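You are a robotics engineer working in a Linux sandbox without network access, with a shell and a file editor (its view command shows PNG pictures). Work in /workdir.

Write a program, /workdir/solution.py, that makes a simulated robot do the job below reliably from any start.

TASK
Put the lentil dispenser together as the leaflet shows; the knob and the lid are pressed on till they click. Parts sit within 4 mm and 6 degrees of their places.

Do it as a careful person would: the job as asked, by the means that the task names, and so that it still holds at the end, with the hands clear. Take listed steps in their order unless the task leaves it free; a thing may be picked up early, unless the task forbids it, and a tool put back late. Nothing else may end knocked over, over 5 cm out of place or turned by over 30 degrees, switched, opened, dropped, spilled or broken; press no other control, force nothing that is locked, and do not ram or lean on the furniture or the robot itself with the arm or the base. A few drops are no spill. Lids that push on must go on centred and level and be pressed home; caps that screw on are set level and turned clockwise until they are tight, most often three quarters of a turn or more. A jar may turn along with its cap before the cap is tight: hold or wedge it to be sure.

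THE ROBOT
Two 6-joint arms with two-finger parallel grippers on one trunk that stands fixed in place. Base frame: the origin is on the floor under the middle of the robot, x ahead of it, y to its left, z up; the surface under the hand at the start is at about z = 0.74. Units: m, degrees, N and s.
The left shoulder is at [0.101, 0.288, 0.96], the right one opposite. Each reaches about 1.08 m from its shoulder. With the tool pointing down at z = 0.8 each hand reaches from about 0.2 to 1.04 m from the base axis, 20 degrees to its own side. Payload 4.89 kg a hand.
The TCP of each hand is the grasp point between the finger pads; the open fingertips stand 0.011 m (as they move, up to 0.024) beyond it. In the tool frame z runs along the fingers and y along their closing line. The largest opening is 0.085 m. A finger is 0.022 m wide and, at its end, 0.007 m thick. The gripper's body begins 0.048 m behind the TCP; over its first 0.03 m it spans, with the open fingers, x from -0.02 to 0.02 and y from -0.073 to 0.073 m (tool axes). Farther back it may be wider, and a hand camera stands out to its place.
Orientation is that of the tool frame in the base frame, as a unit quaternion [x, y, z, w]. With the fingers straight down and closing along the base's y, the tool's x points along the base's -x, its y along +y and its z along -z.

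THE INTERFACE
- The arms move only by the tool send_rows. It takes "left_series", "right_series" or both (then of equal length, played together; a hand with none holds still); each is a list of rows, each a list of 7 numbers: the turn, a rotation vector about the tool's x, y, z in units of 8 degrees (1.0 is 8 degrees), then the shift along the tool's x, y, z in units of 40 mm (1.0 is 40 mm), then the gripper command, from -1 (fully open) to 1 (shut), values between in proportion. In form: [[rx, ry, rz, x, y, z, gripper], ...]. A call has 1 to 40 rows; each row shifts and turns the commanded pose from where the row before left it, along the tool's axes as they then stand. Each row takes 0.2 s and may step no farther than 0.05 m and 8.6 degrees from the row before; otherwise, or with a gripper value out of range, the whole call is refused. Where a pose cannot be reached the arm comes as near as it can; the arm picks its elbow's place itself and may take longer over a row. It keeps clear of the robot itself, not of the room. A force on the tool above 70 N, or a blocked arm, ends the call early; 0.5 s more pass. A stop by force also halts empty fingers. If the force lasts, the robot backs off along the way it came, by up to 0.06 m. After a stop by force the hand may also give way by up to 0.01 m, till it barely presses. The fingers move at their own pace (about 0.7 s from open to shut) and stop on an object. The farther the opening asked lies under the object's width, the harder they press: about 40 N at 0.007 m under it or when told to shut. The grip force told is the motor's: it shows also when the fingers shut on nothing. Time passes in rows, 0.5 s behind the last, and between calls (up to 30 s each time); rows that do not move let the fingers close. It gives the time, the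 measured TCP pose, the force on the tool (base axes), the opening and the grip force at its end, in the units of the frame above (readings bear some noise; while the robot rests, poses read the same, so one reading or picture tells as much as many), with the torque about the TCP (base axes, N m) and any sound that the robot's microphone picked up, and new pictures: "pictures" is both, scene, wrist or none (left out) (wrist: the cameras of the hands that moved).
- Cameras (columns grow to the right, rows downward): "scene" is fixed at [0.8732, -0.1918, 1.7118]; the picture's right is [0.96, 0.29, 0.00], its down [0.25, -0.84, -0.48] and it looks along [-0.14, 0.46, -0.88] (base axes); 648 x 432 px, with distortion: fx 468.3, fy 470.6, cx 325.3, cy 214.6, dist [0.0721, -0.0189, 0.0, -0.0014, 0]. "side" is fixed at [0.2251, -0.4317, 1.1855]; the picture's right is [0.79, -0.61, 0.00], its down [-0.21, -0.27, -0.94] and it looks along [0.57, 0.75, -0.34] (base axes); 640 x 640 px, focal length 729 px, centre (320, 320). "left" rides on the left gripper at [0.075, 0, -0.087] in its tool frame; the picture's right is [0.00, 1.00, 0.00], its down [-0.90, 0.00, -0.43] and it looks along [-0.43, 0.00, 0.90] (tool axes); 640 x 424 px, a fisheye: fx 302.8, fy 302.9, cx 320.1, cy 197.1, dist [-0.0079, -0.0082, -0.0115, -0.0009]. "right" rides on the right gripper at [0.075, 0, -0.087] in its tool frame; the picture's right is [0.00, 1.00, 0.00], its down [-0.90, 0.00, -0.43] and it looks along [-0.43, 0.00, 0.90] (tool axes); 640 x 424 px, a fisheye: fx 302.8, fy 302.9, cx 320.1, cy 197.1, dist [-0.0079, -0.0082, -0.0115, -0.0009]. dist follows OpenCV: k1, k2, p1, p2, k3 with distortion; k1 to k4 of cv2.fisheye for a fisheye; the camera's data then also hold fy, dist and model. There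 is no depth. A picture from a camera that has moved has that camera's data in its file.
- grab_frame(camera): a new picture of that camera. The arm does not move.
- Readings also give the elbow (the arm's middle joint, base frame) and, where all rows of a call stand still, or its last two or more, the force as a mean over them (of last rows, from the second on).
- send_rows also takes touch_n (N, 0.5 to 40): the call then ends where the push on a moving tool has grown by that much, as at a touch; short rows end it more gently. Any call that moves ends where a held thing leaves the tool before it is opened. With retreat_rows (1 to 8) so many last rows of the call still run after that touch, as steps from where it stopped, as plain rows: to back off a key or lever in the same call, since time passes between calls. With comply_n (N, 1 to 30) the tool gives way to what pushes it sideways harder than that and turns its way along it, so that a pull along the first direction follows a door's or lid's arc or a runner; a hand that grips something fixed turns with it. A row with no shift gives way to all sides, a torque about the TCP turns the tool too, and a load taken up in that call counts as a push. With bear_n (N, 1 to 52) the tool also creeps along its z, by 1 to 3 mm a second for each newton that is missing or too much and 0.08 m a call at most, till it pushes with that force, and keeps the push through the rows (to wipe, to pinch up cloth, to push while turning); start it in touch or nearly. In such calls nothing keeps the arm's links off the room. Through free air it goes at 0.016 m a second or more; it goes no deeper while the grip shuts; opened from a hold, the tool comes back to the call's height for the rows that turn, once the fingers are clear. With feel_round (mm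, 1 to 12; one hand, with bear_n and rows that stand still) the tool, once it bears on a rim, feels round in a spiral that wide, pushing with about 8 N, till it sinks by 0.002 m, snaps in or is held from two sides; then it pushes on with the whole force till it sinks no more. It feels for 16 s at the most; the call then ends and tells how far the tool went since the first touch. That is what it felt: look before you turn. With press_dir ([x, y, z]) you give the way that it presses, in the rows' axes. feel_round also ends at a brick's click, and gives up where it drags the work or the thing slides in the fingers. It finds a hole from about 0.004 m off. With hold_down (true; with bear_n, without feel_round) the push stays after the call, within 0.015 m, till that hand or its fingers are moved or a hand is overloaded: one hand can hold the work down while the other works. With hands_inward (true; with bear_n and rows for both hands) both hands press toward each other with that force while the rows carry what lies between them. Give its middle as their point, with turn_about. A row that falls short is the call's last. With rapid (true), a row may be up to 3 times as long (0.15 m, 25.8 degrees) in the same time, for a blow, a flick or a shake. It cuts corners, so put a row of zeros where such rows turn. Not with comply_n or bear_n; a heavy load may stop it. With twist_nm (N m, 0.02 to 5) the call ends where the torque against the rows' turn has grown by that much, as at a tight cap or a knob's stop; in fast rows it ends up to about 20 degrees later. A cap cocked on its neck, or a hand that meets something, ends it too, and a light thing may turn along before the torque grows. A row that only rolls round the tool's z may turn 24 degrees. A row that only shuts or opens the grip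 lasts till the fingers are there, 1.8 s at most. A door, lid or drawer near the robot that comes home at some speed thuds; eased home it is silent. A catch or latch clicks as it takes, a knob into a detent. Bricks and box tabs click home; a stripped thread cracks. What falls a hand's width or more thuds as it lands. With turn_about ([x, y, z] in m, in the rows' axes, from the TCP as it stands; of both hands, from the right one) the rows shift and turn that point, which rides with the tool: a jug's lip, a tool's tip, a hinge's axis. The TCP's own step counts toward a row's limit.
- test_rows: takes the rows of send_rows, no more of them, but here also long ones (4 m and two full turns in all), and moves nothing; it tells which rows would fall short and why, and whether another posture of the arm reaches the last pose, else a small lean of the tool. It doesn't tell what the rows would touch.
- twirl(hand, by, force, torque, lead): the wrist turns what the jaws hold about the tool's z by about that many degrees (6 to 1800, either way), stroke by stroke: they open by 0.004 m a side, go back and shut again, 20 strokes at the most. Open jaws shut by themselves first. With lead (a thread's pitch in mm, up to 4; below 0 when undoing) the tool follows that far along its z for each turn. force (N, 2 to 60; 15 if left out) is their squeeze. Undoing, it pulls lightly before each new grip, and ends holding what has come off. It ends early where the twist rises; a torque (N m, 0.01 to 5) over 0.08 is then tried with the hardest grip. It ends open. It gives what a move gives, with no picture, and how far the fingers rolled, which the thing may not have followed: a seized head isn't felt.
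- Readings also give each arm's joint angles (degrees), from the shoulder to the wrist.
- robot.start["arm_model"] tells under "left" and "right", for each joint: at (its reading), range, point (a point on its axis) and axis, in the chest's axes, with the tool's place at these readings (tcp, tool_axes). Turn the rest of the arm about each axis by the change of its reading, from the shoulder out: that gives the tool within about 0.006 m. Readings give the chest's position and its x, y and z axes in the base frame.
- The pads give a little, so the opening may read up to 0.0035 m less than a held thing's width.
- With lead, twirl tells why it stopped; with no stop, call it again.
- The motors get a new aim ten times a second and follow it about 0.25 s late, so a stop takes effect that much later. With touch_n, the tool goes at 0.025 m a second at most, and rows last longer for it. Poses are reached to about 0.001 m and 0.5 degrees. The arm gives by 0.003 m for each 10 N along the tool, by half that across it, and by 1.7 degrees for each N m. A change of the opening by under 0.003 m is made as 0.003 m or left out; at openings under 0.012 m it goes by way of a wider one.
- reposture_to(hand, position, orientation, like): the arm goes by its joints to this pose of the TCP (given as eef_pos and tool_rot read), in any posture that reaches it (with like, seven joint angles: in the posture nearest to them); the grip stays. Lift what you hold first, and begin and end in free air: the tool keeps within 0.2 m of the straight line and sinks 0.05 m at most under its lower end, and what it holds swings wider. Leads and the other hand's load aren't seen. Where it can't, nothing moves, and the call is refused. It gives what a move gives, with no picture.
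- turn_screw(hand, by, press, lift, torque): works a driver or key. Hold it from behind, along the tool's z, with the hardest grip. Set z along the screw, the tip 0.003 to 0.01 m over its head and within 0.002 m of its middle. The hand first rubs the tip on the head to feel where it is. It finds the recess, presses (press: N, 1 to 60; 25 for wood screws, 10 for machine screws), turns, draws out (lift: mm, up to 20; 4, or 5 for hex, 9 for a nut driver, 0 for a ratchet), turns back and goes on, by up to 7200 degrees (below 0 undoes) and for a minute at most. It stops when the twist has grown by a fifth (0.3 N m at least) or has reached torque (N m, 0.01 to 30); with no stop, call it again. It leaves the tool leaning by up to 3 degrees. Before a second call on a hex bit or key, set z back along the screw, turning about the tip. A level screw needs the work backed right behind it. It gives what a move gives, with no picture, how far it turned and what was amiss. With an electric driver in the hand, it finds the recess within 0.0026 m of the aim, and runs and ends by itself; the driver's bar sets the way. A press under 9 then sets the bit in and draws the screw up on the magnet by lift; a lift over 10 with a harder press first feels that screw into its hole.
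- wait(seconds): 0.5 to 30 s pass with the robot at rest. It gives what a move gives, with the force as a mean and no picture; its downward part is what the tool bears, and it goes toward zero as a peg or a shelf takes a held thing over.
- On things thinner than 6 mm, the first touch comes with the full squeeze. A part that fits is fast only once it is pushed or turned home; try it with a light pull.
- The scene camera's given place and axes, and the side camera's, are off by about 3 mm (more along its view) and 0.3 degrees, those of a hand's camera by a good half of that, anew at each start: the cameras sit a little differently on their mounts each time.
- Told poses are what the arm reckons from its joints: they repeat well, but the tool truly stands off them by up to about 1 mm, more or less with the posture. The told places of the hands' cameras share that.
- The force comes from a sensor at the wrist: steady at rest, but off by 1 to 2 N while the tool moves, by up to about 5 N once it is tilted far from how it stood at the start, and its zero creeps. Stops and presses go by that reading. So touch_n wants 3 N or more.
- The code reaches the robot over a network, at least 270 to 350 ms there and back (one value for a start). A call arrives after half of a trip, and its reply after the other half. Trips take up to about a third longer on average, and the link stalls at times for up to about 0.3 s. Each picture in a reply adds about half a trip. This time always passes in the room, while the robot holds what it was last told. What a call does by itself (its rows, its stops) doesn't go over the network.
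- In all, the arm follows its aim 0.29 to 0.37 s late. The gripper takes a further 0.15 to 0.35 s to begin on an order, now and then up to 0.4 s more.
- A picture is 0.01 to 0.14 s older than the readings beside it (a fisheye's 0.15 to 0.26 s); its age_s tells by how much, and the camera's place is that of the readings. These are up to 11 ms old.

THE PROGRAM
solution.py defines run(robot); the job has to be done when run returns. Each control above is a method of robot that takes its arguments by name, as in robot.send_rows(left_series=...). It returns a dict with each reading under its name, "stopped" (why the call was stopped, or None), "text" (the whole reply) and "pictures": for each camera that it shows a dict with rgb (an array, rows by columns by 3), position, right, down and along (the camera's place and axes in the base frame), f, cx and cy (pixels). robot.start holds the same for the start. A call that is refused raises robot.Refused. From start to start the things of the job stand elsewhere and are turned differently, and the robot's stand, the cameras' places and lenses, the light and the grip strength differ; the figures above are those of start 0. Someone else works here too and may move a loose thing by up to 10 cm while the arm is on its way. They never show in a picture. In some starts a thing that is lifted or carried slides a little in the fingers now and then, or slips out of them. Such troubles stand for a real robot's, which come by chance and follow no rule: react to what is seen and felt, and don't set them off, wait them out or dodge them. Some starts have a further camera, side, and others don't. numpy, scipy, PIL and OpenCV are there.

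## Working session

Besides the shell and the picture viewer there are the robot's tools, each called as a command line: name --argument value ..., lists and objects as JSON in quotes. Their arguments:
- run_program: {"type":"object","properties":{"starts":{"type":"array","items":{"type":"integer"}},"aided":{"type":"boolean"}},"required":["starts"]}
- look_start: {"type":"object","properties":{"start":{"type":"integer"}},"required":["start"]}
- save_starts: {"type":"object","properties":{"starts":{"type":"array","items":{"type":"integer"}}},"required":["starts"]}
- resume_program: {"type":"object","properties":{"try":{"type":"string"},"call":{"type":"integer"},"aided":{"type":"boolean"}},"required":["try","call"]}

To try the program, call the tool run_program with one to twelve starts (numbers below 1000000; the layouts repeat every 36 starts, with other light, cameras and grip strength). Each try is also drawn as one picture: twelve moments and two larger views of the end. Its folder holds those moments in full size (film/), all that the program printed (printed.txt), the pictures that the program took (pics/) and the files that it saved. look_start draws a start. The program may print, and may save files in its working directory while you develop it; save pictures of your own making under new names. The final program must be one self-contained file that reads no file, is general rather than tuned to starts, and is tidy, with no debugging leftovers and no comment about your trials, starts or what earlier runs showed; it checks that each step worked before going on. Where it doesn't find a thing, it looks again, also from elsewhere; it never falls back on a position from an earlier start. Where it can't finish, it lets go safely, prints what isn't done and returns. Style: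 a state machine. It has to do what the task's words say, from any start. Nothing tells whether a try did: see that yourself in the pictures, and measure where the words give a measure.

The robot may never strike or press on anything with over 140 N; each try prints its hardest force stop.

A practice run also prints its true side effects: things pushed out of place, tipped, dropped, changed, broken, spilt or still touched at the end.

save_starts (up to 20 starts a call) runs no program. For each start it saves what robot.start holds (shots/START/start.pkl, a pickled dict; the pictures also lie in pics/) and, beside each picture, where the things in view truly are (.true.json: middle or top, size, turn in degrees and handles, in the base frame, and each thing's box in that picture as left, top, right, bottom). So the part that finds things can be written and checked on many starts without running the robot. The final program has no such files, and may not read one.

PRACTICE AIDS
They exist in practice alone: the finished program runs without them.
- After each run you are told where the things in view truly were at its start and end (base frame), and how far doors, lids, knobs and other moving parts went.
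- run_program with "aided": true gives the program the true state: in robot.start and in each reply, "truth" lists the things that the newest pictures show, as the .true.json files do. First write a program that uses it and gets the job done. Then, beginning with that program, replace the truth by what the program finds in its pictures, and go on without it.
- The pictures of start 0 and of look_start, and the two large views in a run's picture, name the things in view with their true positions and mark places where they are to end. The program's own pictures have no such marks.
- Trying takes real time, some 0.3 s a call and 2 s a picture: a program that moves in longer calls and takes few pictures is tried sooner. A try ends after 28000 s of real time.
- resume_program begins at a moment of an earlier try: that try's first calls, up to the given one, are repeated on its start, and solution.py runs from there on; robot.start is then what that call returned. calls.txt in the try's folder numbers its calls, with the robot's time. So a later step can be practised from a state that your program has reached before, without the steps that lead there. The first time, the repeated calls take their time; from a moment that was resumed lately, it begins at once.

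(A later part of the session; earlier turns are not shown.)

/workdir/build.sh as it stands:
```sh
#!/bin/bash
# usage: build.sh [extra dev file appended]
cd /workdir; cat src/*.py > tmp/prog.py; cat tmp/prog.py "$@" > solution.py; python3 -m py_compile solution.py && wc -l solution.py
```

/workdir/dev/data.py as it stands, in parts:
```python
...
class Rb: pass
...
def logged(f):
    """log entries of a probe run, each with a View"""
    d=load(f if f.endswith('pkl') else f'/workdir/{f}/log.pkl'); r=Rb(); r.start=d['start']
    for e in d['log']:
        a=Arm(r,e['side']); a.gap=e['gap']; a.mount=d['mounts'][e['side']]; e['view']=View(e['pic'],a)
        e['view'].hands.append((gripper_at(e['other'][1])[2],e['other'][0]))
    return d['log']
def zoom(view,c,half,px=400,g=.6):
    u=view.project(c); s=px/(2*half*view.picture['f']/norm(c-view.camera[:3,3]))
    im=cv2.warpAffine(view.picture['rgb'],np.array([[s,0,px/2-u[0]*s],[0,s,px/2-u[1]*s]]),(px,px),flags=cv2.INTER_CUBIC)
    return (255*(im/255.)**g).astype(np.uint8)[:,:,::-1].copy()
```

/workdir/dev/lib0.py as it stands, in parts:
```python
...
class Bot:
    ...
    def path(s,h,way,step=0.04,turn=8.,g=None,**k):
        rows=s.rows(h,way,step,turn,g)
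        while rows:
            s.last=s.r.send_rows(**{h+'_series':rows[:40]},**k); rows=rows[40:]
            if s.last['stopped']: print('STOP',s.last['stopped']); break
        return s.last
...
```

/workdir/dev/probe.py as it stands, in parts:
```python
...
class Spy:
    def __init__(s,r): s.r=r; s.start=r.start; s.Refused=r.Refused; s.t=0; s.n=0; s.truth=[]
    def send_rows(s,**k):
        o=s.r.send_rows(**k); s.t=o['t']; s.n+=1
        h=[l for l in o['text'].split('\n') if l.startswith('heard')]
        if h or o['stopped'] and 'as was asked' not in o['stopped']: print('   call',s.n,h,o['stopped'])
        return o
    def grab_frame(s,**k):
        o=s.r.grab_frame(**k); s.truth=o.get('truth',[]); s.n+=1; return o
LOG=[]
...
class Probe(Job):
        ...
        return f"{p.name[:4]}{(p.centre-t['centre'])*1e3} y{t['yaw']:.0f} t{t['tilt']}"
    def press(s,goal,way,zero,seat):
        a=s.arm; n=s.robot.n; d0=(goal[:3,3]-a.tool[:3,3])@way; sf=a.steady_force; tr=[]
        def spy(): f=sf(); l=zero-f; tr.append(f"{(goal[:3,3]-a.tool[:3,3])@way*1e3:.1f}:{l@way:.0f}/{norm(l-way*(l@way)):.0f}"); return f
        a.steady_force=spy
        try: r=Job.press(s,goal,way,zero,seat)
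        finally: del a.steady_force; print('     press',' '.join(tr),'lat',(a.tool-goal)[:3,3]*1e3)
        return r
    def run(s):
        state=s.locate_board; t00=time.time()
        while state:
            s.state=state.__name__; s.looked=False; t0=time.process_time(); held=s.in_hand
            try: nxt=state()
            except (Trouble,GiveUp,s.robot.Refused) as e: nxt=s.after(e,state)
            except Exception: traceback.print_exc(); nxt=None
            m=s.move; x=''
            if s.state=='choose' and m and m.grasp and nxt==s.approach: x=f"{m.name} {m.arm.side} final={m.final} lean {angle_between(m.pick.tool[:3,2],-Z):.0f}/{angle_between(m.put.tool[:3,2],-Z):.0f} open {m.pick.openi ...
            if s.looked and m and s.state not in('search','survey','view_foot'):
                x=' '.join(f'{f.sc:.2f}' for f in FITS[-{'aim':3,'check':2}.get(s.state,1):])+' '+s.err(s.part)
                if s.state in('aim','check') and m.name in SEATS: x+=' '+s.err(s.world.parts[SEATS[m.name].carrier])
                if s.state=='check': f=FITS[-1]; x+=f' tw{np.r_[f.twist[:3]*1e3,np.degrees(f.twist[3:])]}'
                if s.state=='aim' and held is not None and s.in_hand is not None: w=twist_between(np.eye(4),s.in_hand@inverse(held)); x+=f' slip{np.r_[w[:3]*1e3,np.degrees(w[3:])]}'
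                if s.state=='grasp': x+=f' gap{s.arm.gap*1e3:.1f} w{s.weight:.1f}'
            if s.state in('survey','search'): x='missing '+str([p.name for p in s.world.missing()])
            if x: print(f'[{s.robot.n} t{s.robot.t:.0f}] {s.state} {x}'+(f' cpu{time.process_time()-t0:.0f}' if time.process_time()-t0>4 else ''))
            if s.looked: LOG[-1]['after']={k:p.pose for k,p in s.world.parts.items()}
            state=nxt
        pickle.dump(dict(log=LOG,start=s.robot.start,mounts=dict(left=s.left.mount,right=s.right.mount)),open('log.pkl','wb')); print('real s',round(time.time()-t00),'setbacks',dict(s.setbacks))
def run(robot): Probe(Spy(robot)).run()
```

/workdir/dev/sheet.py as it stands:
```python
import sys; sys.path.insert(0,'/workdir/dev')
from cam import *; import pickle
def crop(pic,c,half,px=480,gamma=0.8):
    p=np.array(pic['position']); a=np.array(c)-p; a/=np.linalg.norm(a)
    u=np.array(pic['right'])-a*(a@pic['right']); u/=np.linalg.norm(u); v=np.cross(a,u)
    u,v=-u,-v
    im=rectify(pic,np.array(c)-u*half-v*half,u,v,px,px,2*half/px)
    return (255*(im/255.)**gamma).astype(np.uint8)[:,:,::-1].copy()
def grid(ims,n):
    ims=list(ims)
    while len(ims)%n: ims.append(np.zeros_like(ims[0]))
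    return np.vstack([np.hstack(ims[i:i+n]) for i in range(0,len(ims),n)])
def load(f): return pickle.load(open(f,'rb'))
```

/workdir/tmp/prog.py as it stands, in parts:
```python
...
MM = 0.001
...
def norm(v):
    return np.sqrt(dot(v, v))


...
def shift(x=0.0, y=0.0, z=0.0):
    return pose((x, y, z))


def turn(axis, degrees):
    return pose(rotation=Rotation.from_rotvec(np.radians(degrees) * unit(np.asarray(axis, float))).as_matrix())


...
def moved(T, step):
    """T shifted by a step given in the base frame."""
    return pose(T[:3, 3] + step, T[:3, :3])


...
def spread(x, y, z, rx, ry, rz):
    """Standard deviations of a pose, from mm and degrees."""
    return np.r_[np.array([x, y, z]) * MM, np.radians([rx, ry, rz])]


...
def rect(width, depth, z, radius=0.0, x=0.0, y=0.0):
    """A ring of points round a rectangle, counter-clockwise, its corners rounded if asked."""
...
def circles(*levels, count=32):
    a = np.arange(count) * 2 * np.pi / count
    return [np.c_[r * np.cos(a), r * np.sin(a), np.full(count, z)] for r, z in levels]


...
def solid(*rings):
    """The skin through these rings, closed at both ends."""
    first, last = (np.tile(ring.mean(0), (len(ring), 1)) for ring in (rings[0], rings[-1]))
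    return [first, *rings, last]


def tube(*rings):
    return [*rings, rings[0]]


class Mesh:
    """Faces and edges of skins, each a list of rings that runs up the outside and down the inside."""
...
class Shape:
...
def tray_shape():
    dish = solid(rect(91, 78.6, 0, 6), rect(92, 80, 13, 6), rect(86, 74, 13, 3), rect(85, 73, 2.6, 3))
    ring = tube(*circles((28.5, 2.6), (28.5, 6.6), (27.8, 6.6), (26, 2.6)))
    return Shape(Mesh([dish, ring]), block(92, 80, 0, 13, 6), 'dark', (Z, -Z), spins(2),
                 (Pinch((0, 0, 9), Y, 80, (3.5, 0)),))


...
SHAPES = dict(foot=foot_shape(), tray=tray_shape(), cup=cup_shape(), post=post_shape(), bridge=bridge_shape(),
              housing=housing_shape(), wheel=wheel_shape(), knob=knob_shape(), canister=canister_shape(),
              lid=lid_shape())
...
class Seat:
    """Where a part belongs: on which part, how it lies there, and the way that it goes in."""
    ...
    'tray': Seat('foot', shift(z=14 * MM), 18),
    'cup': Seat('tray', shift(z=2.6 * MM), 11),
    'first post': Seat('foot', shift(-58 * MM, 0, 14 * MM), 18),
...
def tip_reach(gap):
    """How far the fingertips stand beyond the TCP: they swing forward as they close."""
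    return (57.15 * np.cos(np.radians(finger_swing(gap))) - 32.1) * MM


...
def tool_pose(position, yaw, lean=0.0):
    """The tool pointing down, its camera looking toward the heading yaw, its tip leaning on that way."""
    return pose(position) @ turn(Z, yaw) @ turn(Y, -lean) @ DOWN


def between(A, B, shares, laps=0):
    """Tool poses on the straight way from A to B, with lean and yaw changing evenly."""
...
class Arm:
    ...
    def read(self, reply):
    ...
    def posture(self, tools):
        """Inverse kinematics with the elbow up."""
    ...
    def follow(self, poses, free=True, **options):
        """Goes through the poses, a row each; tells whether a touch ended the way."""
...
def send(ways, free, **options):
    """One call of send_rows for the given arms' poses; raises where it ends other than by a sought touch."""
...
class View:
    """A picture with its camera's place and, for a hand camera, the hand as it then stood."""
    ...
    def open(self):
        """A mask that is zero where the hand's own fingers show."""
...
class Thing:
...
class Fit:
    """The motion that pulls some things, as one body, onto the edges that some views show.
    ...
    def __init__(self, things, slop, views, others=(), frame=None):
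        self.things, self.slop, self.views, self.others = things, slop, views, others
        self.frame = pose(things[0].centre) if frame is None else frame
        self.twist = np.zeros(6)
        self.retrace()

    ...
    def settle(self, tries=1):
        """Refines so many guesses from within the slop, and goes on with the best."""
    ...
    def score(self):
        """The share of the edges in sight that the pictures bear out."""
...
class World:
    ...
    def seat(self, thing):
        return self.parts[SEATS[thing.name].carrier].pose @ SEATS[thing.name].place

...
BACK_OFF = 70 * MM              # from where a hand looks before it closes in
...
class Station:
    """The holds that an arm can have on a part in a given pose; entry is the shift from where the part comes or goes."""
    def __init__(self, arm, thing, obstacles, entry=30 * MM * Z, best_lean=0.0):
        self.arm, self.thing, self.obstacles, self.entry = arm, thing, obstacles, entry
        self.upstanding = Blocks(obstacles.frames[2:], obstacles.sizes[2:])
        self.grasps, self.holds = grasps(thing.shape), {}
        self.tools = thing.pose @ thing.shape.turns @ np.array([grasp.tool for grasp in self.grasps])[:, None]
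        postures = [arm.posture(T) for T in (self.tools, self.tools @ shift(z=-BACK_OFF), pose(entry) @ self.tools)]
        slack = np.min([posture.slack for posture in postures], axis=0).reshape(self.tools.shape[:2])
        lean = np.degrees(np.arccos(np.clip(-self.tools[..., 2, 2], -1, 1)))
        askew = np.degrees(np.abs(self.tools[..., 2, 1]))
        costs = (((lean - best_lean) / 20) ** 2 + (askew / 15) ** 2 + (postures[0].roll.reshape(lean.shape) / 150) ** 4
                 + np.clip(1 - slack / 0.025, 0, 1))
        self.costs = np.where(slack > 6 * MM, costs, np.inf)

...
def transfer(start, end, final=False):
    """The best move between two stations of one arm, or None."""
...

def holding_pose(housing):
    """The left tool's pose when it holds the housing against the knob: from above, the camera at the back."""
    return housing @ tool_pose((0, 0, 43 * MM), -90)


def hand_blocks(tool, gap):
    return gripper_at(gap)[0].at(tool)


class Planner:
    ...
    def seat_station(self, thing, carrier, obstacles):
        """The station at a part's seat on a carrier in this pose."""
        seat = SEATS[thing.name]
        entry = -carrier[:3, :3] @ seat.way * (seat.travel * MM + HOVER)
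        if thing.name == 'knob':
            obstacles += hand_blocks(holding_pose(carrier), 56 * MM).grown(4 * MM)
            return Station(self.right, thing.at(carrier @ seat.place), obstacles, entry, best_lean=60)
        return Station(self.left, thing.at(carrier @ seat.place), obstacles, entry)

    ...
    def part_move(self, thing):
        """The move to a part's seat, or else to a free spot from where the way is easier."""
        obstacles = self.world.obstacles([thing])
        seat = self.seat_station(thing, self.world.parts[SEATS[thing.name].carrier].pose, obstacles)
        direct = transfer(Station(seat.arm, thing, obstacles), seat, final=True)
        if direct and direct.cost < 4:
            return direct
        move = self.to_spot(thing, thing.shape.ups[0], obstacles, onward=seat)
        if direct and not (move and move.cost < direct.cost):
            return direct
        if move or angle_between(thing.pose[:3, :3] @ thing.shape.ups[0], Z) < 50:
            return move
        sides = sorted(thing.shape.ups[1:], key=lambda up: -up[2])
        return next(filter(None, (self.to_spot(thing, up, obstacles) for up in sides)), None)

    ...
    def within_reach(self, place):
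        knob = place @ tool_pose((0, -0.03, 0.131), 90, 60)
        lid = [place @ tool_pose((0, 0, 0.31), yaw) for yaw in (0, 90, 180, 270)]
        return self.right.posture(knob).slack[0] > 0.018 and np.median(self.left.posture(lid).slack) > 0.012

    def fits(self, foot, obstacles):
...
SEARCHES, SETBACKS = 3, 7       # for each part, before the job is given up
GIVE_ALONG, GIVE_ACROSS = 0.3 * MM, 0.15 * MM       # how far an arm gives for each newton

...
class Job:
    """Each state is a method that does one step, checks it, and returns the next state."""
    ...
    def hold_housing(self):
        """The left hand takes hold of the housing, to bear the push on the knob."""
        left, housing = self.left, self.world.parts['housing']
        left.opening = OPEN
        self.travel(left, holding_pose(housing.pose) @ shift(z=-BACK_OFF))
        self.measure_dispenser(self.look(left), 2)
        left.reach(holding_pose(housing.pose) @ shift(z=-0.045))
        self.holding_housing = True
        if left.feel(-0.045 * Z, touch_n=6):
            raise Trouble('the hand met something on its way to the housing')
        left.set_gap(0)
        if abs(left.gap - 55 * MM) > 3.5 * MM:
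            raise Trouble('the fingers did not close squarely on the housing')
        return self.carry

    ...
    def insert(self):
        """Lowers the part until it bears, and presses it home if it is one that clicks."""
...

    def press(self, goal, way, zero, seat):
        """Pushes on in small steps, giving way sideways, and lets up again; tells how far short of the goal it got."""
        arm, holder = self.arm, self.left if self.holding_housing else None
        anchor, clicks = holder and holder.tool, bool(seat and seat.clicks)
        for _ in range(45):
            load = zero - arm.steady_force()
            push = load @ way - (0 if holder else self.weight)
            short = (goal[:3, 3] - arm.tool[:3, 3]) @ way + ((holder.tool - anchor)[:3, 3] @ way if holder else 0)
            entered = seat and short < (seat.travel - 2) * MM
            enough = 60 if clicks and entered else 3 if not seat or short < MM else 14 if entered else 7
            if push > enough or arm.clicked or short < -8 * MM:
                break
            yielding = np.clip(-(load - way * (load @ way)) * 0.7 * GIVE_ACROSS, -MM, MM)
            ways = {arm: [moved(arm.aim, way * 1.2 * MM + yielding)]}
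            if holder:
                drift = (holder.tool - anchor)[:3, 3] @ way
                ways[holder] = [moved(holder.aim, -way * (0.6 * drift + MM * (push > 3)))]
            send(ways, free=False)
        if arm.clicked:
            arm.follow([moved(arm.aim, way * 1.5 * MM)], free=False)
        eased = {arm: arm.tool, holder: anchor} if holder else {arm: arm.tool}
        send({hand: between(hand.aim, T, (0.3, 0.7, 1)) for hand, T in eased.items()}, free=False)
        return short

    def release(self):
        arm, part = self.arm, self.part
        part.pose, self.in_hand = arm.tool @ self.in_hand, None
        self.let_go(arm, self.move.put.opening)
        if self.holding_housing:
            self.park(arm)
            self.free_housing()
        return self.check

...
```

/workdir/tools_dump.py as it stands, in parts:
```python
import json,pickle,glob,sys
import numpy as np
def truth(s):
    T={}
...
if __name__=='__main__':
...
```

View /workdir/tmp/a.png

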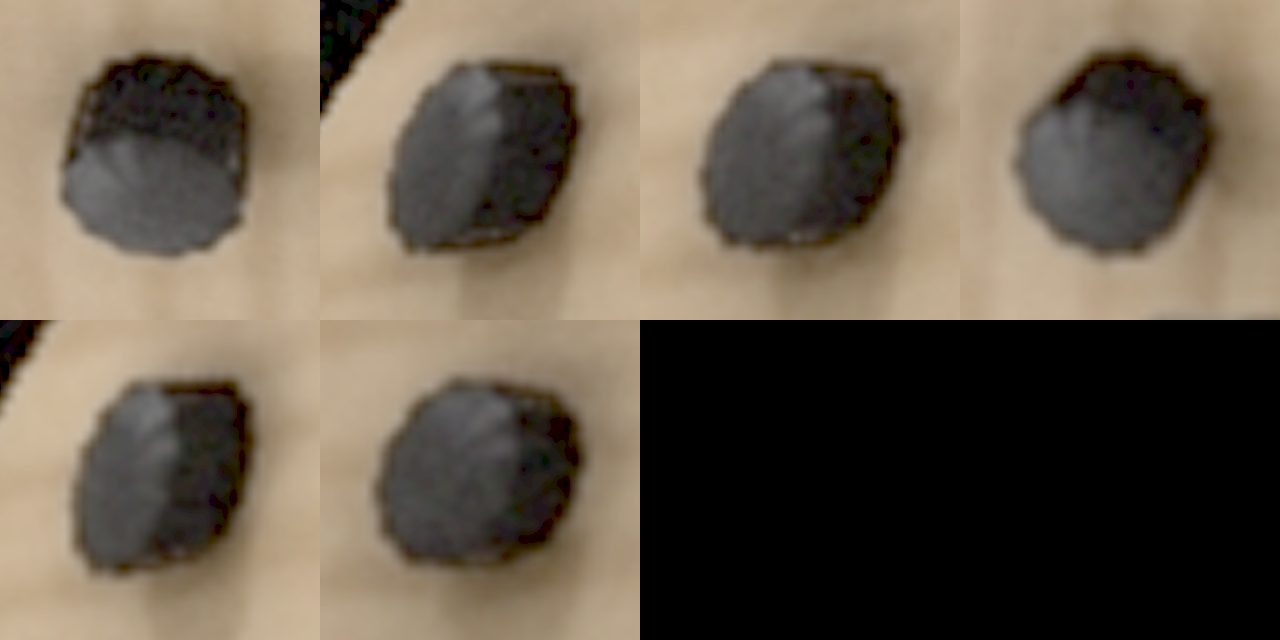

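```bash
cd /workdir; cat > tmp/t9.py <<'E'
import sys; sys.path[:0]=['/workdir/dev']
from bundle import *
r=Rb(); r.start=load('shots/9/start.pkl')
def old(f):
    d=load(f); side='left' if 'left' in str(d.get('side','')) else None
    rd=d['read']; P=np.array(d['pic']['position'])
    side=min(('left','right'),key=lambda s:norm(np.array(rd[s+'_eef_pos'])-P))
    a=Arm(r,side); a.gap=rd[side+'_finger_gap']; return View(d['pic'],a),d['truth']
if __name__=='__main__':
    ims=[]
    for f in [f'runs/004_start9/knob_{k}.pkl' for k in range(4)]+[f'runs/005_start9/knob_{k}.pkl' for k in('u0','u1','in')]+['runs/008_start24/knobview.pkl']:
        try: v,T=old(f)
        except Exception as e: print(f,e); continue
        t=[t for t in T if t['name']=='turning knob']
        if t: print(f,t[0]); ims.append(zoom(v,np.array(t[0]['centre']),.022,320,.45))
    cv2.imwrite('tmp/a.png',grid(ims,4))
E
python3 tmp/t9.py | cut -c1-250
```

```text
runs/004_start9/knob_0.pkl {'name': 'turning knob', 'centre': [0.675, 0.083, 0.766], 'size': [0.028, 0.028, 0.02], 'yaw': -84.0, 'tilt': 0, 'foot_top_z': [0.756, 0.776]}
runs/004_start9/knob_1.pkl {'name': 'turning knob', 'centre': [0.675, 0.083, 0.766], 'size': [0.028, 0.028, 0.02], 'yaw': -84.0, 'tilt': 0, 'foot_top_z': [0.756, 0.776]}
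runs/004_start9/knob_2.pkl {'name': 'turning knob', 'centre': [0.675, 0.083, 0.766], 'size': [0.028, 0.028, 0.02], 'yaw': -84.0, 'tilt': 0, 'foot_top_z': [0.756, 0.776]}
runs/004_start9/knob_3.pkl {'name': 'turning knob', 'centre': [0.675, 0.083, 0.766], 'size': [0.028, 0.028, 0.02], 'yaw': -84.0, 'tilt': 0, 'foot_top_z': [0.756, 0.776]}
runs/005_start9/knob_u0.pkl {'name': 'turning knob', 'centre': [0.632, 0.036, 1.048], 'size': [0.028, 0.028, 0.02], 'yaw': -142.0, 'tilt': 80, 'foot_top_z': [1.031, 1.065]}
runs/005_start9/knob_u1.pkl {'name': 'turning knob', 'centre': [0.632, 0.036, 1.048], 'size': [0.028, 0.028, 0.02], 'yaw': -142.0, 'tilt': 80, 'foot_top_z': [1.031, 1.065]}
runs/005_start9/knob_in.pkl {'name': 'turning knob', 'centre': [0.675, 0.083, 0.766], 'size': [0.028, 0.028, 0.02], 'yaw': -84.0, 'tilt': 0, 'foot_top_z': [0.756, 0.776]}
runs/008_start24/knobview.pkl {'name': 'turning knob', 'centre': [0.651, 0.286, 0.888], 'size': [0.028, 0.028, 0.02], 'yaw': 124.0, 'tilt': 90, 'foot_top_z': [0.87, 0.906]}
```

View /workdir/tmp/a.png

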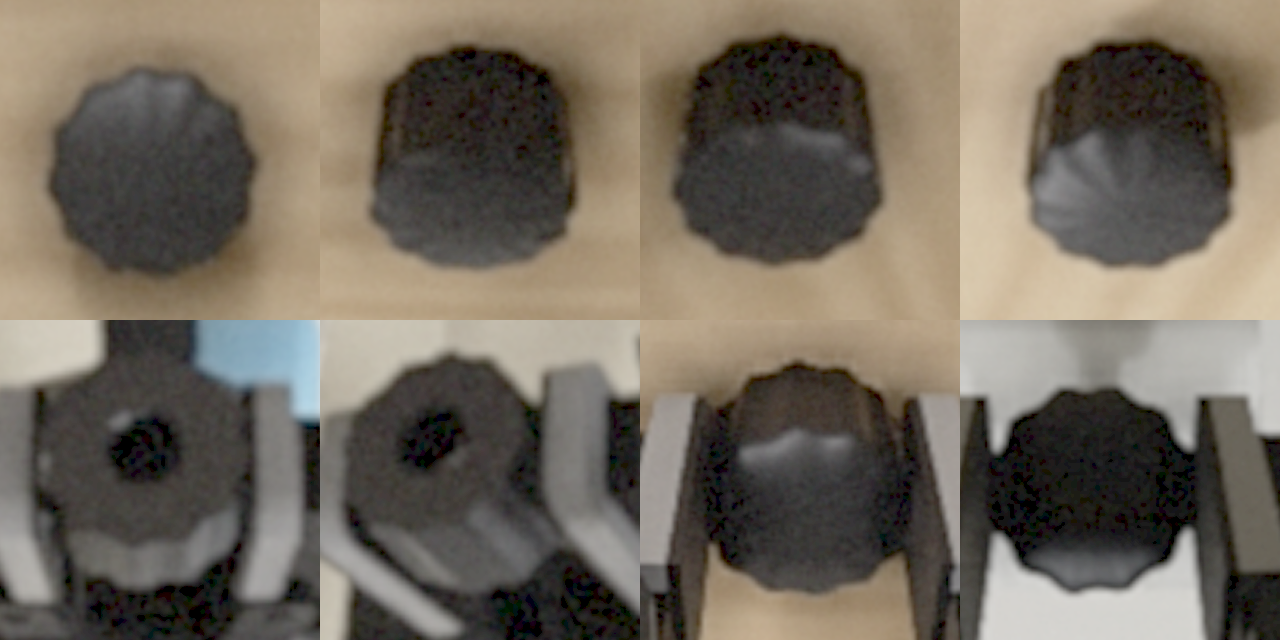

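```bash
cd /workdir; cat > tmp/t10.py <<'E'
import sys; sys.path[:0]=['/workdir/dev']
from data import *
np.set_printoptions(suppress=True,precision=1,linewidth=200)
L=logged('runs/016_start9')
def knob(lobed,r=13.5):
    if lobed:
        ring=lambda z:np.c_[(circles((1,0),count=24)[0][:,:2].T*(13.5+.5*(-1)**np.arange(24))).T,np.full(24,z)]
        m=Mesh([solid(*circles((4.2,14),(4.2,2),(5.5,0),count=24),ring(0),ring(20))])
    else: m=Mesh([solid(*circles((4.2,14),(4.2,2),(5.5,0),(r,0),(r,20),count=24))])
    return Shape(m,None,'dark')
prev=None
for e in L:
    if e['name']=='knob' and e['state']=='aim' and prev['state']!='aim':
        v=e['view']; P=v.tool@e['in_hand']; F=v.tool@shift(z=tip_reach(e['gap'])-8*MM); out=''
        for sh,sp in((SHAPES['knob'],[0]),(knob(0),[0]),(knob(1),range(0,30,5))):
            f=max((Fit([Thing('k',sh,P@turn(Z,a))],spread(1,.3,1.5,.5,1.5,1),[v],frame=F).settle(6) for a in sp),key=Fit.score)
            out+=f' | {f.score():.2f} {np.r_[f.twist[:3]*1e3,np.degrees(f.twist[3:])]}'
        print(out)
    prev=e
E
python3 tmp/t10.py
```

```text
 | 0.48 [ 0.8 -0.   2.  -0.  -0.3 -0. ] | 0.27 [ 0.7 -0.   0.8  0.   0.4  0. ] | 0.29 [-0.8  0.  -1.2 -0.  -0.4 -0.1]
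 | 0.52 [ 0.8 -0.1  1.8  0.1 -0.2  0. ] | 0.33 [ 0.6 -0.   0.9  0.   0.1  0. ] | 0.33 [ 0.6  0.   0.9 -0.   0.2 -0. ]
 | 0.49 [ 0.7 -0.1  1.9  0.  -0.3  0. ] | 0.26 [ 0.5 -0.1  0.7  0.   0.2  0. ] | 0.25 [ 0.5 -0.   0.8 -0.   0.2  0.1]
 | 0.50 [ 0.8 -0.1  1.9  0.1 -0.3  0. ] | 0.29 [ 0.5 -0.1  0.8  0.   0.2  0. ] | 0.33 [ 0.5 -0.   0.8  0.   0.1  0.1]
 | 0.50 [ 0.6  0.   1.7 -0.  -0.5 -0. ] | 0.29 [ 0.4 -0.   0.5 -0.   0.2 -0. ] | 0.29 [-1.1  0.  -1.4  0.  -0.7 -0. ]
```

```bash
cd /workdir; cat > dev/ed.py <<'E'
def sub(f,a,b):
    f=f if '/' in f else [p for p in __import__('glob').glob('/workdir/src/*.py') if p.split('/')[-1].startswith(f)][0]
    s=open(f).read(); assert s.count(a)==1,(f,a[:60],s.count(a)); open(f,'w').write(s.replace(a,b))
def cut(f,a,b,new):
    """replace from the start of a up to the start of b (None: end of file)"""
    f=f if '/' in f else [p for p in __import__('glob').glob('/workdir/src/*.py') if p.split('/')[-1].startswith(f)][0]
    s=open(f).read(); assert s.count(a)==1,(f,a[:60],s.count(a)); i=s.index(a); j=s.index(b,i+1) if b else len(s); open(f,'w').write(s[:i]+new+s[j:])
E
python3 - <<'E'
import sys; sys.path.insert(0,'dev'); from ed import *
sub('d',"        self.things, self.slop, self.views, self.others = things, slop, views, others\n","        self.things, self.slop, self.views, self.others = [copy(thing) for thing in things], slop, views, others\n")
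sub('b',"rect(85, 73, 2.6, 3))\n    ring = tube(*circles((28.5, 2.6), (28.5, 6.6), (27.8, 6.6), (26, 2.6)))","rect(85, 73, 4, 3))\n    ring = tube(*circles((28.5, 4), (28.5, 6.6), (27.8, 6.6), (26, 4)))")
sub('b',"Seat('tray', shift(z=2.6 * MM), 11)","Seat('tray', shift(z=4 * MM), 9)")
cut('f','def holding_pose','def hand_blocks','''def holding_pose(arm, housing):
    """The tool's pose when it holds the housing against the knob: from above, the camera at the back if it can be."""
    poses = [housing @ tool_pose((0, 0, 43 * MM), yaw) for yaw in (-90, 90)]
    return poses[0] if abs(arm.posture(poses[0]).roll[0]) < 165 else poses[1]


''')
sub('f',"hand_blocks(holding_pose(carrier), 56 * MM)","hand_blocks(holding_pose(self.left, carrier), 56 * MM)")
sub('f',"""        return self.right.posture(knob).slack[0] > 0.018 and np.median(self.left.posture(lid).slack) > 0.012
""","""        return (self.right.posture(knob).slack[0] > 0.018 and np.median(self.left.posture(lid).slack) > 0.012
                and abs(self.left.posture(lid[3]).roll[0]) < 160)
""")
sub('g',"holding_pose(housing.pose) @ shift(z=-BACK_OFF)","holding_pose(left, housing.pose) @ shift(z=-BACK_OFF)")
sub('g',"holding_pose(housing.pose) @ shift(z=-0.045)","holding_pose(left, housing.pose) @ shift(z=-0.045)")
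sub('f',"direct = transfer(Station(seat.arm, thing, obstacles), seat, final=True)","direct = transfer(Station(seat.arm, thing, obstacles, best_lean=seat.best_lean / 2), seat, final=True)")
sub('f',"        self.arm, self.thing, self.obstacles, self.entry = arm, thing, obstacles, entry\n","        self.arm, self.thing, self.obstacles, self.entry, self.best_lean = arm, thing, obstacles, entry, best_lean\n")
cut('g','    def press(self','    def release','''    def press(self, goal, way, zero, seat):
        """Pushes on in small steps, giving way sideways, and lets up again; tells how far short of the goal it got."""
        arm, holder = self.arm, self.left if self.holding_housing else None
        anchor, clicks = holder and holder.tool, bool(seat and seat.clicks)
        for _ in range(45):
            load = zero - arm.force
            push = load @ way - (0 if holder else self.weight)
            drift = (holder.tool - anchor)[:3, 3] @ way if holder else 0.0
            short = (goal[:3, 3] - arm.tool[:3, 3]) @ way + drift
            entered = seat and short < (seat.travel - 2) * MM
            enough = 60 if clicks and entered else 3 if not seat or short < MM else 14 if entered else 7
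            if push > enough or arm.clicked or short < -8 * MM:
                break
            step = np.clip(min(enough - push + 3, 6) * GIVE, MM, 3 * MM)
            yielding = np.clip(-(load - way * (load @ way)) * 0.7 * GIVE_ACROSS, -MM, MM)
            ways = {arm: [moved(arm.aim, way * (step / 2 if holder else step) + yielding)] * 2}
            if holder:
                ways[holder] = [moved(holder.aim, -way * (0.6 * drift + step / 2 * (push > 3)))] * 2
            send(ways, free=False)
        if arm.clicked:
            arm.follow([moved(arm.aim, way * 1.5 * MM)], free=False)
        eased = {arm: arm.tool, holder: anchor} if holder else {arm: arm.tool}
        send({hand: between(hand.aim, T, (0.3, 0.7, 1)) for hand, T in eased.items()}, free=False)
        return short

''')
sub('g',"GIVE_ALONG, GIVE_ACROSS = 0.3 * MM, 0.15 * MM       # how far an arm gives for each newton","GIVE, GIVE_ACROSS = 0.45 * MM, 0.15 * MM        # how far an arm gives for each newton")
s=open('dev/probe.py').read()
a=s.index('    def press'); b=s.index('    def run(s)')
s=s[:a]+'''    def press(s,goal,way,zero,seat):
        a=s.arm; tr=[]; h=s.left if s.holding_housing else None; h0=h and h.tool
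        def spy(): l=zero-a.force; tr.append(f"{(goal[:3,3]-a.tool[:3,3])@way*1e3:.1f}:{l@way:.0f}/{norm(l-way*(l@way)):.0f}"+(f"h{(h.tool-h0)[:3,3]@way*1e3:.1f}" if h else '')+'!'*a.clicked)
        s.robot.hook=spy
        try: r=Job.press(s,goal,way,zero,seat)
        finally: spy(); s.robot.hook=None; print('     press',' '.join(tr),'lat',(a.tool-goal)[:3,3]*1e3)
        return r
'''+s[b:]
s=s.replace("s.truth=[]\n","s.truth=[]; s.hook=None; s.real=[0,0]\n",1)
s=s.replace("        o=s.r.send_rows(**k); s.t","        s.hook and s.hook(); t0=time.time(); o=s.r.send_rows(**k); s.real[0]+=time.time()-t0; s.t")
s=s.replace("o=s.r.grab_frame(**k); s.truth","t0=time.time(); o=s.r.grab_frame(**k); s.real[1]+=time.time()-t0; s.truth")
s=s.replace("round(time.time()-t00),","round(time.time()-t00),'rows/pics',np.round(s.robot.real),'cpu',round(time.process_time()),")
open('dev/probe.py','w').write(s)
E
./build.sh dev/probe.py; python3 dev/t_plan.py 9 24 1 2
```

```text
2010 solution.py
9 foot d0 a30 3s
24 foot d0 a0 0s
1 foot d0 a10 0s
2 foot d0 a30 0s
```

run_program --starts '[24,1]' --aided true

```text
start 24: the program ran to its end; ended at 494 s after 248 calls; force stops 0; side effects: none; picture: runs/017_start24/film.png
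truly, at the start (base frame, m): dispenser foot middle [0.7, 0.319, 0.772], turned 124.0 degrees; spill tray middle [0.85, 0.437, 0.762], turned 100.0 degrees; catch cup middle [0.763, 0.6, 0.777], turned 19.0 degrees; post middle [0.699, 0.455, 0.798], turned -90.0 degrees; post middle [0.699, 0.515, 0.798], turned -90.0 degrees; bridge middle [0.876, 0.655, 0.766], turned -118.0 degrees; wheel housing middle [0.871, 0.148, 0.787], turned -43.0 degrees; paddle wheel middle [0.713, 0.185, 0.775], turned -90.0 degrees; canister middle [0.905, 0.0, 0.794], turned -112.0 degrees; turning knob middle [0.689, -0.088, 0.75], turned -162.0 degrees; canister lid middle [0.753, 0.01, 0.769], turned 56.0 degrees; dispenser board middle [0.774, 0.32, 0.758], turned -90.0 degrees; checked napkin middle [0.82, -0.192, 0.761], its own corners [[0.827, -0.146, 0.741], [0.717, -0.17, 0.742], [0.845, -0.199, 0.78], [0.909, -0.246, 0.741]], 27% lying open; door lever middle [0.489, 0.972, 1.021], turned to -0.0 degrees (shut 0.0, open 40.0)
truly, at the end (base frame, m): dispenser foot middle [0.7, 0.319, 0.772], turned 124.0 degrees; spill tray middle [0.7, 0.319, 0.776], turned -56.0 degrees; catch cup middle [0.7, 0.319, 0.795], turned -8.0 degrees; post middle [0.667, 0.366, 0.812], turned -56.0 degrees; post middle [0.731, 0.27, 0.812], turned -56.0 degrees; bridge middle [0.697, 0.317, 0.85], turned 124.0 degrees; wheel housing middle [0.693, 0.314, 0.879], turned -56.0 degrees; paddle wheel middle [0.688, 0.311, 0.886], turned -55.0 degrees; canister middle [0.905, 0.0, 0.794], turned -112.0 degrees; turning knob middle [0.658, 0.291, 0.88], turned 121.0 degrees; canister lid middle [0.753, 0.01, 0.769], turned 56.0 degrees; door lever middle [0.489, 0.972, 1.021], turned to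 -0.0 degrees (shut 0.0, open 40.0); checked napkin middle [0.82, -0.192, 0.761], its own corners [[0.827, -0.146, 0.741], [0.717, -0.17, 0.742], [0.845, -0.199, 0.78], [0.909, -0.246, 0.741]], 27% lying open
truly, parts that move: door lever turns from 0 (shut) to 40 (open) degrees: -0 at the start, -0 to -0 on the way, -0 at the end
85 c0.0
[125 t238] approach 0.70 brid[-0.9 -1.5  0.5] y-118 t0
[135 t255] grasp 0.69 brid[-0.6 -1.3  0.6] y-118 t0 gap63.3 w1.9
[137 t261] aim 0.61 0.62 0.72 brid[-0.5 -0.   0.5] y123 t0 foot[-0.8 -0.1 -0.1] y124 t0 slip[-0.6 -0.  -0.3 -0.   0.2  0.2]
     press 1.0:3/0 0.9:6/0 1.0:2/0 lat [-0.1  0.1  1. ]
the bridge is in its place
[145 t274] check 0.73 0.59 brid[-1.   0.2  0.3] y124 t0 foot[-1.1  0.2  0.3] y124 t0 tw[ 0.2 -0.9 -0.2  0.4  0.5 -0.5]
[145 t274] choose housing left final=True lean 0/0 open 80 c0.0
[147 t279] approach 0.63 hous[-0.9 -0.6  0.1] y-43 t0
[154 t293] grasp 0.76 hous[-0.6 -0.7  0.2] y-43 t0 gap56.0 w1.1
[156 t297] aim 0.79 0.79 0.57 hous[-0.7 -1.1  0.2] y-57 t0 brid[-1.3 -0.9 -0.1] y124 t0 slip[-0.9 -0.   0.1 -0.3  0.5  0.2]
     press 0.1:1/1 0.1:4/1 0.2:0/1 lat [0.4 0.6 0.2]
the housing is in its place
[167 t315] check 0.58 0.78 hous[-0.5 -1.3 -0. ] y-56 t0 brid[-1.5 -1.3 -0. ] y124 t0 tw[-0.3  0.   0.6 -0.3  0.4 -0.1]
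[167 t315] choose wheel left final=True lean 0/0 open 85 c0.6
[169 t320] approach 0.59 whee[-1.  -0.6 -0.8] y-90 t90
[179 t337] grasp 0.67 whee[-1.  -0.4 -0.6] y-90 t90 gap75.6 w1.4
[181 t342] aim 0.66 0.66 0.64 whee[-0.7 -0.9 -0.8] y-57 t90 hous[-0.3 -1.1  0.4] y-56 t0 slip[-0.5  0.   0.   0.   0.6 -0.1]
     press -0.9:1/1 -1.1:7/0 -0.9:1/1 lat [-1.1 -0.1 -0.9]
the wheel is in its place
[192 t360] check 0.69 0.46 whee[-0.6 -0.8  0.5] y-57 t90 hous[-0.5 -1.4  0.5] y-56 t0 tw[-0.6 -0.9 -0.2  0.2  0.3 -0.6]
[192 t360] choose knob right final=True lean 30/60 open 52 c0.0
[195 t370] approach 0.74 knob[ 2.1 -0.6 -0.2] y-162 t0
[202 t382] grasp 0.58 knob[ 2.2 -0.6 -0.2] y-162 t0 gap28.4 w0.9
[207 t396] hold_housing 0.49 knob[  0.2  -0.6 -29.2] y-162 t0
[211 t403] aim 0.54 0.59 0.52 knob[ 4.1  0.9 -0.8] y123 t89 hous[ 4.4 -0.1 -2.1] y-56 t0 slip[-1.8 -0.   1.7  0.  -0.6 -0.1]
   call 218 ['heard: snap'] None
     press 1.8:1/1h0.0 1.4:2/1h1.3 0.6:6/1h1.7 1.0:12/1h1.0 0.9:14/1h0.2! 0.3:17/2h0.2! 0.9:0/1h0.2! lat [-1.4  0.5  0.8]
check: the dispenser is not where it stood
[227 t432] check 0.52 0.29 knob[9.9 6.4 5.7] y121 t99  tw[-3.1 -0.2  0.8  0.  -0.  -0.3]
[235 t448] search missing [] cpu4
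[235 t448] choose knob right final=True lean 45/45 open 52 c1.7
approach: the knob is no longer where it was
[238 t461] approach 0.26 
[247 t481] search missing []
choose: there is no way to bring the knob to its place
Not done: the knob, the canister, the lid.
real s 629 rows/pics [536.  55.] cpu 39 setbacks {'knob': 2, 'search': 1}

start 1: the program ran to its end; ended at 204 s after 94 calls; force stops 0; side effects: none; picture: runs/017_start1/film.png
truly, at the start (base frame, m): dispenser foot middle [0.719, 0.321, 0.772], turned 113.0 degrees; spill tray middle [0.839, 0.48, 0.762], turned -90.0 degrees; catch cup middle [0.679, 0.674, 0.777], turned 118.0 degrees; post middle [0.699, 0.455, 0.798], turned -90.0 degrees; post middle [0.699, 0.515, 0.798], turned -90.0 degrees; bridge middle [0.88, 0.655, 0.766], turned 159.0 degrees; wheel housing middle [0.886, 0.17, 0.787], turned 103.0 degrees; paddle wheel middle [0.713, 0.185, 0.775], turned -90.0 degrees; canister middle [0.838, -0.011, 0.794], turned 91.0 degrees; turning knob middle [0.922, 0.033, 0.766], turned 110.0 degrees; canister lid middle [0.702, -0.038, 0.769], turned 10.0 degrees; dispenser board middle [0.774, 0.32, 0.758], turned -90.0 degrees
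truly, at the end (base frame, m): dispenser foot middle [0.72, 0.32, 0.772], turned 123.0 degrees; spill tray middle [0.719, 0.321, 0.776], turned 123.0 degrees; catch cup middle [0.719, 0.32, 0.795], turned 91.0 degrees; post middle [0.699, 0.455, 0.798], turned -90.0 degrees; post middle [0.699, 0.515, 0.798], turned -90.0 degrees; bridge middle [0.88, 0.655, 0.766], turned 159.0 degrees; wheel housing middle [0.886, 0.17, 0.787], turned 103.0 degrees; paddle wheel middle [0.713, 0.185, 0.775], turned -90.0 degrees; canister middle [0.838, -0.011, 0.794], turned 91.0 degrees; turning knob middle [0.922, 0.033, 0.766], turned 110.0 degrees; canister lid middle [0.702, -0.038, 0.769], turned 10.0 degrees; door lever middle [0.489, 0.972, 1.021], turned to -0.0 degrees (shut 0.0, open 40.0); checked napkin middle [0.82, -0.192, 0.761], its own corners [[0.827, -0.146, 0.741], [0.717, -0.17, 0.742], [0.845, -0.199, 0.78], [0.909, -0.246, 0.741]], 27% lying open
truly, parts that move: door lever turns from 0 (shut) to 40 (open) degrees: -0 at the start, -0 to -0 on the way, -0 at the end
[20 t40] survey missing [] cpu11
[20 t40] choose foot left final=True lean 0/0 open 46 c0.0 cpu15
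[22 t70] approach 0.71 foot[ 0.2 -0.6 -0.8] y113 t0
[32 t88] grasp 0.64 foot[ 0.5 -0.5 -0.7] y113 t0 gap21.9 w13.9
[34 t89] aim 0.64 0.64 0.62 foot[ 0.3 -0.  -0.8] y122 t1 slip[-0.2 -0.1  0.8 -0.7  0.8  0.3]
     press 1.2:-0/0 -0.3:3/1 -0.8:9/1 -0.8:17/1 -0.6:3/1 lat [-0.4  0.5 -0.6]
[44 t105] check 0.62 0.75 foot[ 0.6 -0.1 -0.9] y123 t0 tw[-0.1 -0.2 -0.4  0.   0.  -0.1]
[44 t105] choose tray left final=True lean 0/0 open 85 c0.6
[46 t110] approach 0.88 tray[ 0.9 -0.8 -0.2] y-90 t0
[56 t128] grasp 0.77 tray[ 0.8 -0.3 -0.1] y-90 t0 gap79.9 w1.0
[58 t134] aim 0.72 0.72 0.80 tray[ 0.4 -0.2 -0.7] y123 t0 foot[ 1.   0.5 -1.2] y123 t0 slip[-0.8 -0.   0.4  0.1  0.1  0.1]
     press 0.1:1/1 0.1:4/1 0.1:1/1 lat [-0.6 -0.1  0.1]
the tray is in its place
[69 t152] check 0.80 0.79 tray[ 0.6 -0.6 -0.4] y123 t0 foot[ 0.6  0.4 -0.9] y123 t0 tw[ 0.1  0.1 -0.1  0.2 -0.  -0. ]
[69 t152] choose cup left final=True lean 0/0 open 78 c0.0
[71 t157] approach 0.60 cup[ 0.6 -0.9  0.1] y118 t0
[81 t174] grasp 0.61 cup[ 0.5 -0.6 -0.1] y118 t0 gap52.4 w0.9
[83 t180] aim 0.75 0.74 0.67 cup[ 0.2 -0.1  0.9] y91 t0 tray[ 0.4 -1.  -0.4] y123 t0 slip[ 0.5  0.  -0.2 -0.  -0.1 -0. ]
     press 1.1:1/2 1.0:5/1 1.1:1/1 lat [-0.4 -0.   1.1]
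the cup is in its place
[93 t196] check 0.71 0.60 cup[ 0.9 -0.1 -1.2] y91 t0 tray[ 0.8 -1.1 -0.7] y123 t0 tw[-0.1 -0.4  0.7 -0.  -0.4  0.1]
choose: there is no way to bring the first post to its place
Not done: the first post, the second post, the bridge, the housing, the wheel, the knob, the canister, the lid.
real s 228 rows/pics [171.  26.] cpu 32 setbacks {'search': 1}
```

```bash
cd /workdir; ls runs | tail -3; head -24 runs/017_start24/printed.txt; sed -n 200,228p runs/017_start24/calls.txt | tr '\n' ';'
```

```text
016_start9
017_start1
017_start24
[20 t40] survey missing [] cpu13
[23 t58] check 0.65 0.79 foot[-1.6 -0.5 -0.5] y124 t0 tw[-0.2  0.4 -0.3  0.   0.  -0.2]
[23 t58] choose tray left final=True lean 0/0 open 85 c0.6
[25 t64] approach 0.88 tray[-0.7 -0.7  0.1] y100 t0
[35 t81] grasp 0.77 tray[-0.6 -0.7  0. ] y100 t0 gap80.0 w1.0
[37 t88] aim 0.73 0.73 0.74 tray[-0.4 -1.4 -0.7] y-56 t0 foot[-0.7 -0.3 -0.7] y124 t0 slip[-0.9  0.   0.4  0.   0.1 -0.1]
     press -0.2:2/1 -0.2:5/2 -0.2:0/1 lat [ 0.4  0.4 -0.2]
the tray is in its place
[48 t105] check 0.78 0.78 tray[-1.4 -1.  -0. ] y-56 t0 foot[-1.4 -0.  -0.5] y124 t0 tw[ 0.1  0.1 -0.1  0.3  0.1 -0.1]
[48 t105] choose cup left final=True lean 0/0 open 78 c0.0
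[50 t110] approach 0.79 cup[-0.9 -0.9  0.6] y19 t0
[57 t123] grasp 0.77 cup[-0.8 -0.9  0.6] y19 t0 gap52.4 w0.9
[59 t129] aim 0.70 0.71 0.64 cup[-1.  -1.   0.8] y-7 t0 tray[-1.3 -1.8 -0.6] y-56 t0 slip[-0.6 -0.  -0.3 -0.1  0.1 -0.1]
     press 1.6:0/0 1.6:4/1 1.5:11/3 1.7:16/2 1.8:0/0 lat [0.9 0.2 1.8]
the cup is in its place
[69 t145] check 0.64 0.52 cup[-1.  -0.5 -1.1] y-8 t0 tray[-1.  -0.5 -0.6] y-56 t0 tw[ 0.3 -0.4  0.6  0.  -0.3 -0.1]
[69 t145] choose first post left final=True lean 0/0 open 34 c0.0
[71 t148] approach 0.59 firs[-1.5 -0.6  0.1] y-90 t0
[81 t165] grasp 0.57 firs[-1.2 -0.7  0.4] y-90 t0 gap10.0 w1.0
[83 t168] aim 0.58 0.57 0.57 firs[-1.5 -1.8  1.1] y-56 t0 foot[-1.4 -1.2 -0.9] y124 t0 slip[-0.4 -0.1 -0.4  0.2  0.2 -0.1]
     press 1.4:0/0 1.4:7/2 1.4:11/2 1.4:17/2 1.4:-0/1 lat [0.5 0.1 1.4]
the first post is in its place
[96 t188] check 0.62 0.78 firs[-1.5 -0.8 -0.9] y-57 t0 foot[-1.6 -1.2 -0.9] y124 t0 tw[ 0.5  0.2  0.2  0.1  0.4 -0.1]
[96 t188] choose second post left final=True lean 0/0 open 34 c0.0
200 379.0 s send_rows;201 380.8 s send_rows;202 382.4 s send_rows;203 387.8 s send_rows;204 388.1 s grab_frame;205 390.3 s send_rows;206 393.3 s send_rows;207 395.9 s send_rows;208 400.3 s send_rows;209 400.7 s grab_frame;210 402.9 s send_rows;211 403.2 s grab_frame;212 405.6 s send_rows;213 407.2 s send_rows;214 409.3 s send_rows;215 410.6 s send_rows;216 412.0 s send_rows;217 413.4 s send_rows;218 414.7 s send_rows;219 415.9 s send_rows;220 417.4 s send_rows;221 419.2 s send_rows;222 421.6 s send_rows;223 426.2 s send_rows;224 427.8 s send_rows;225 429.8 s send_rows;226 432.2 s send_rows;227 432.5 s grab_frame;228 434.6 s send_rows;
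```

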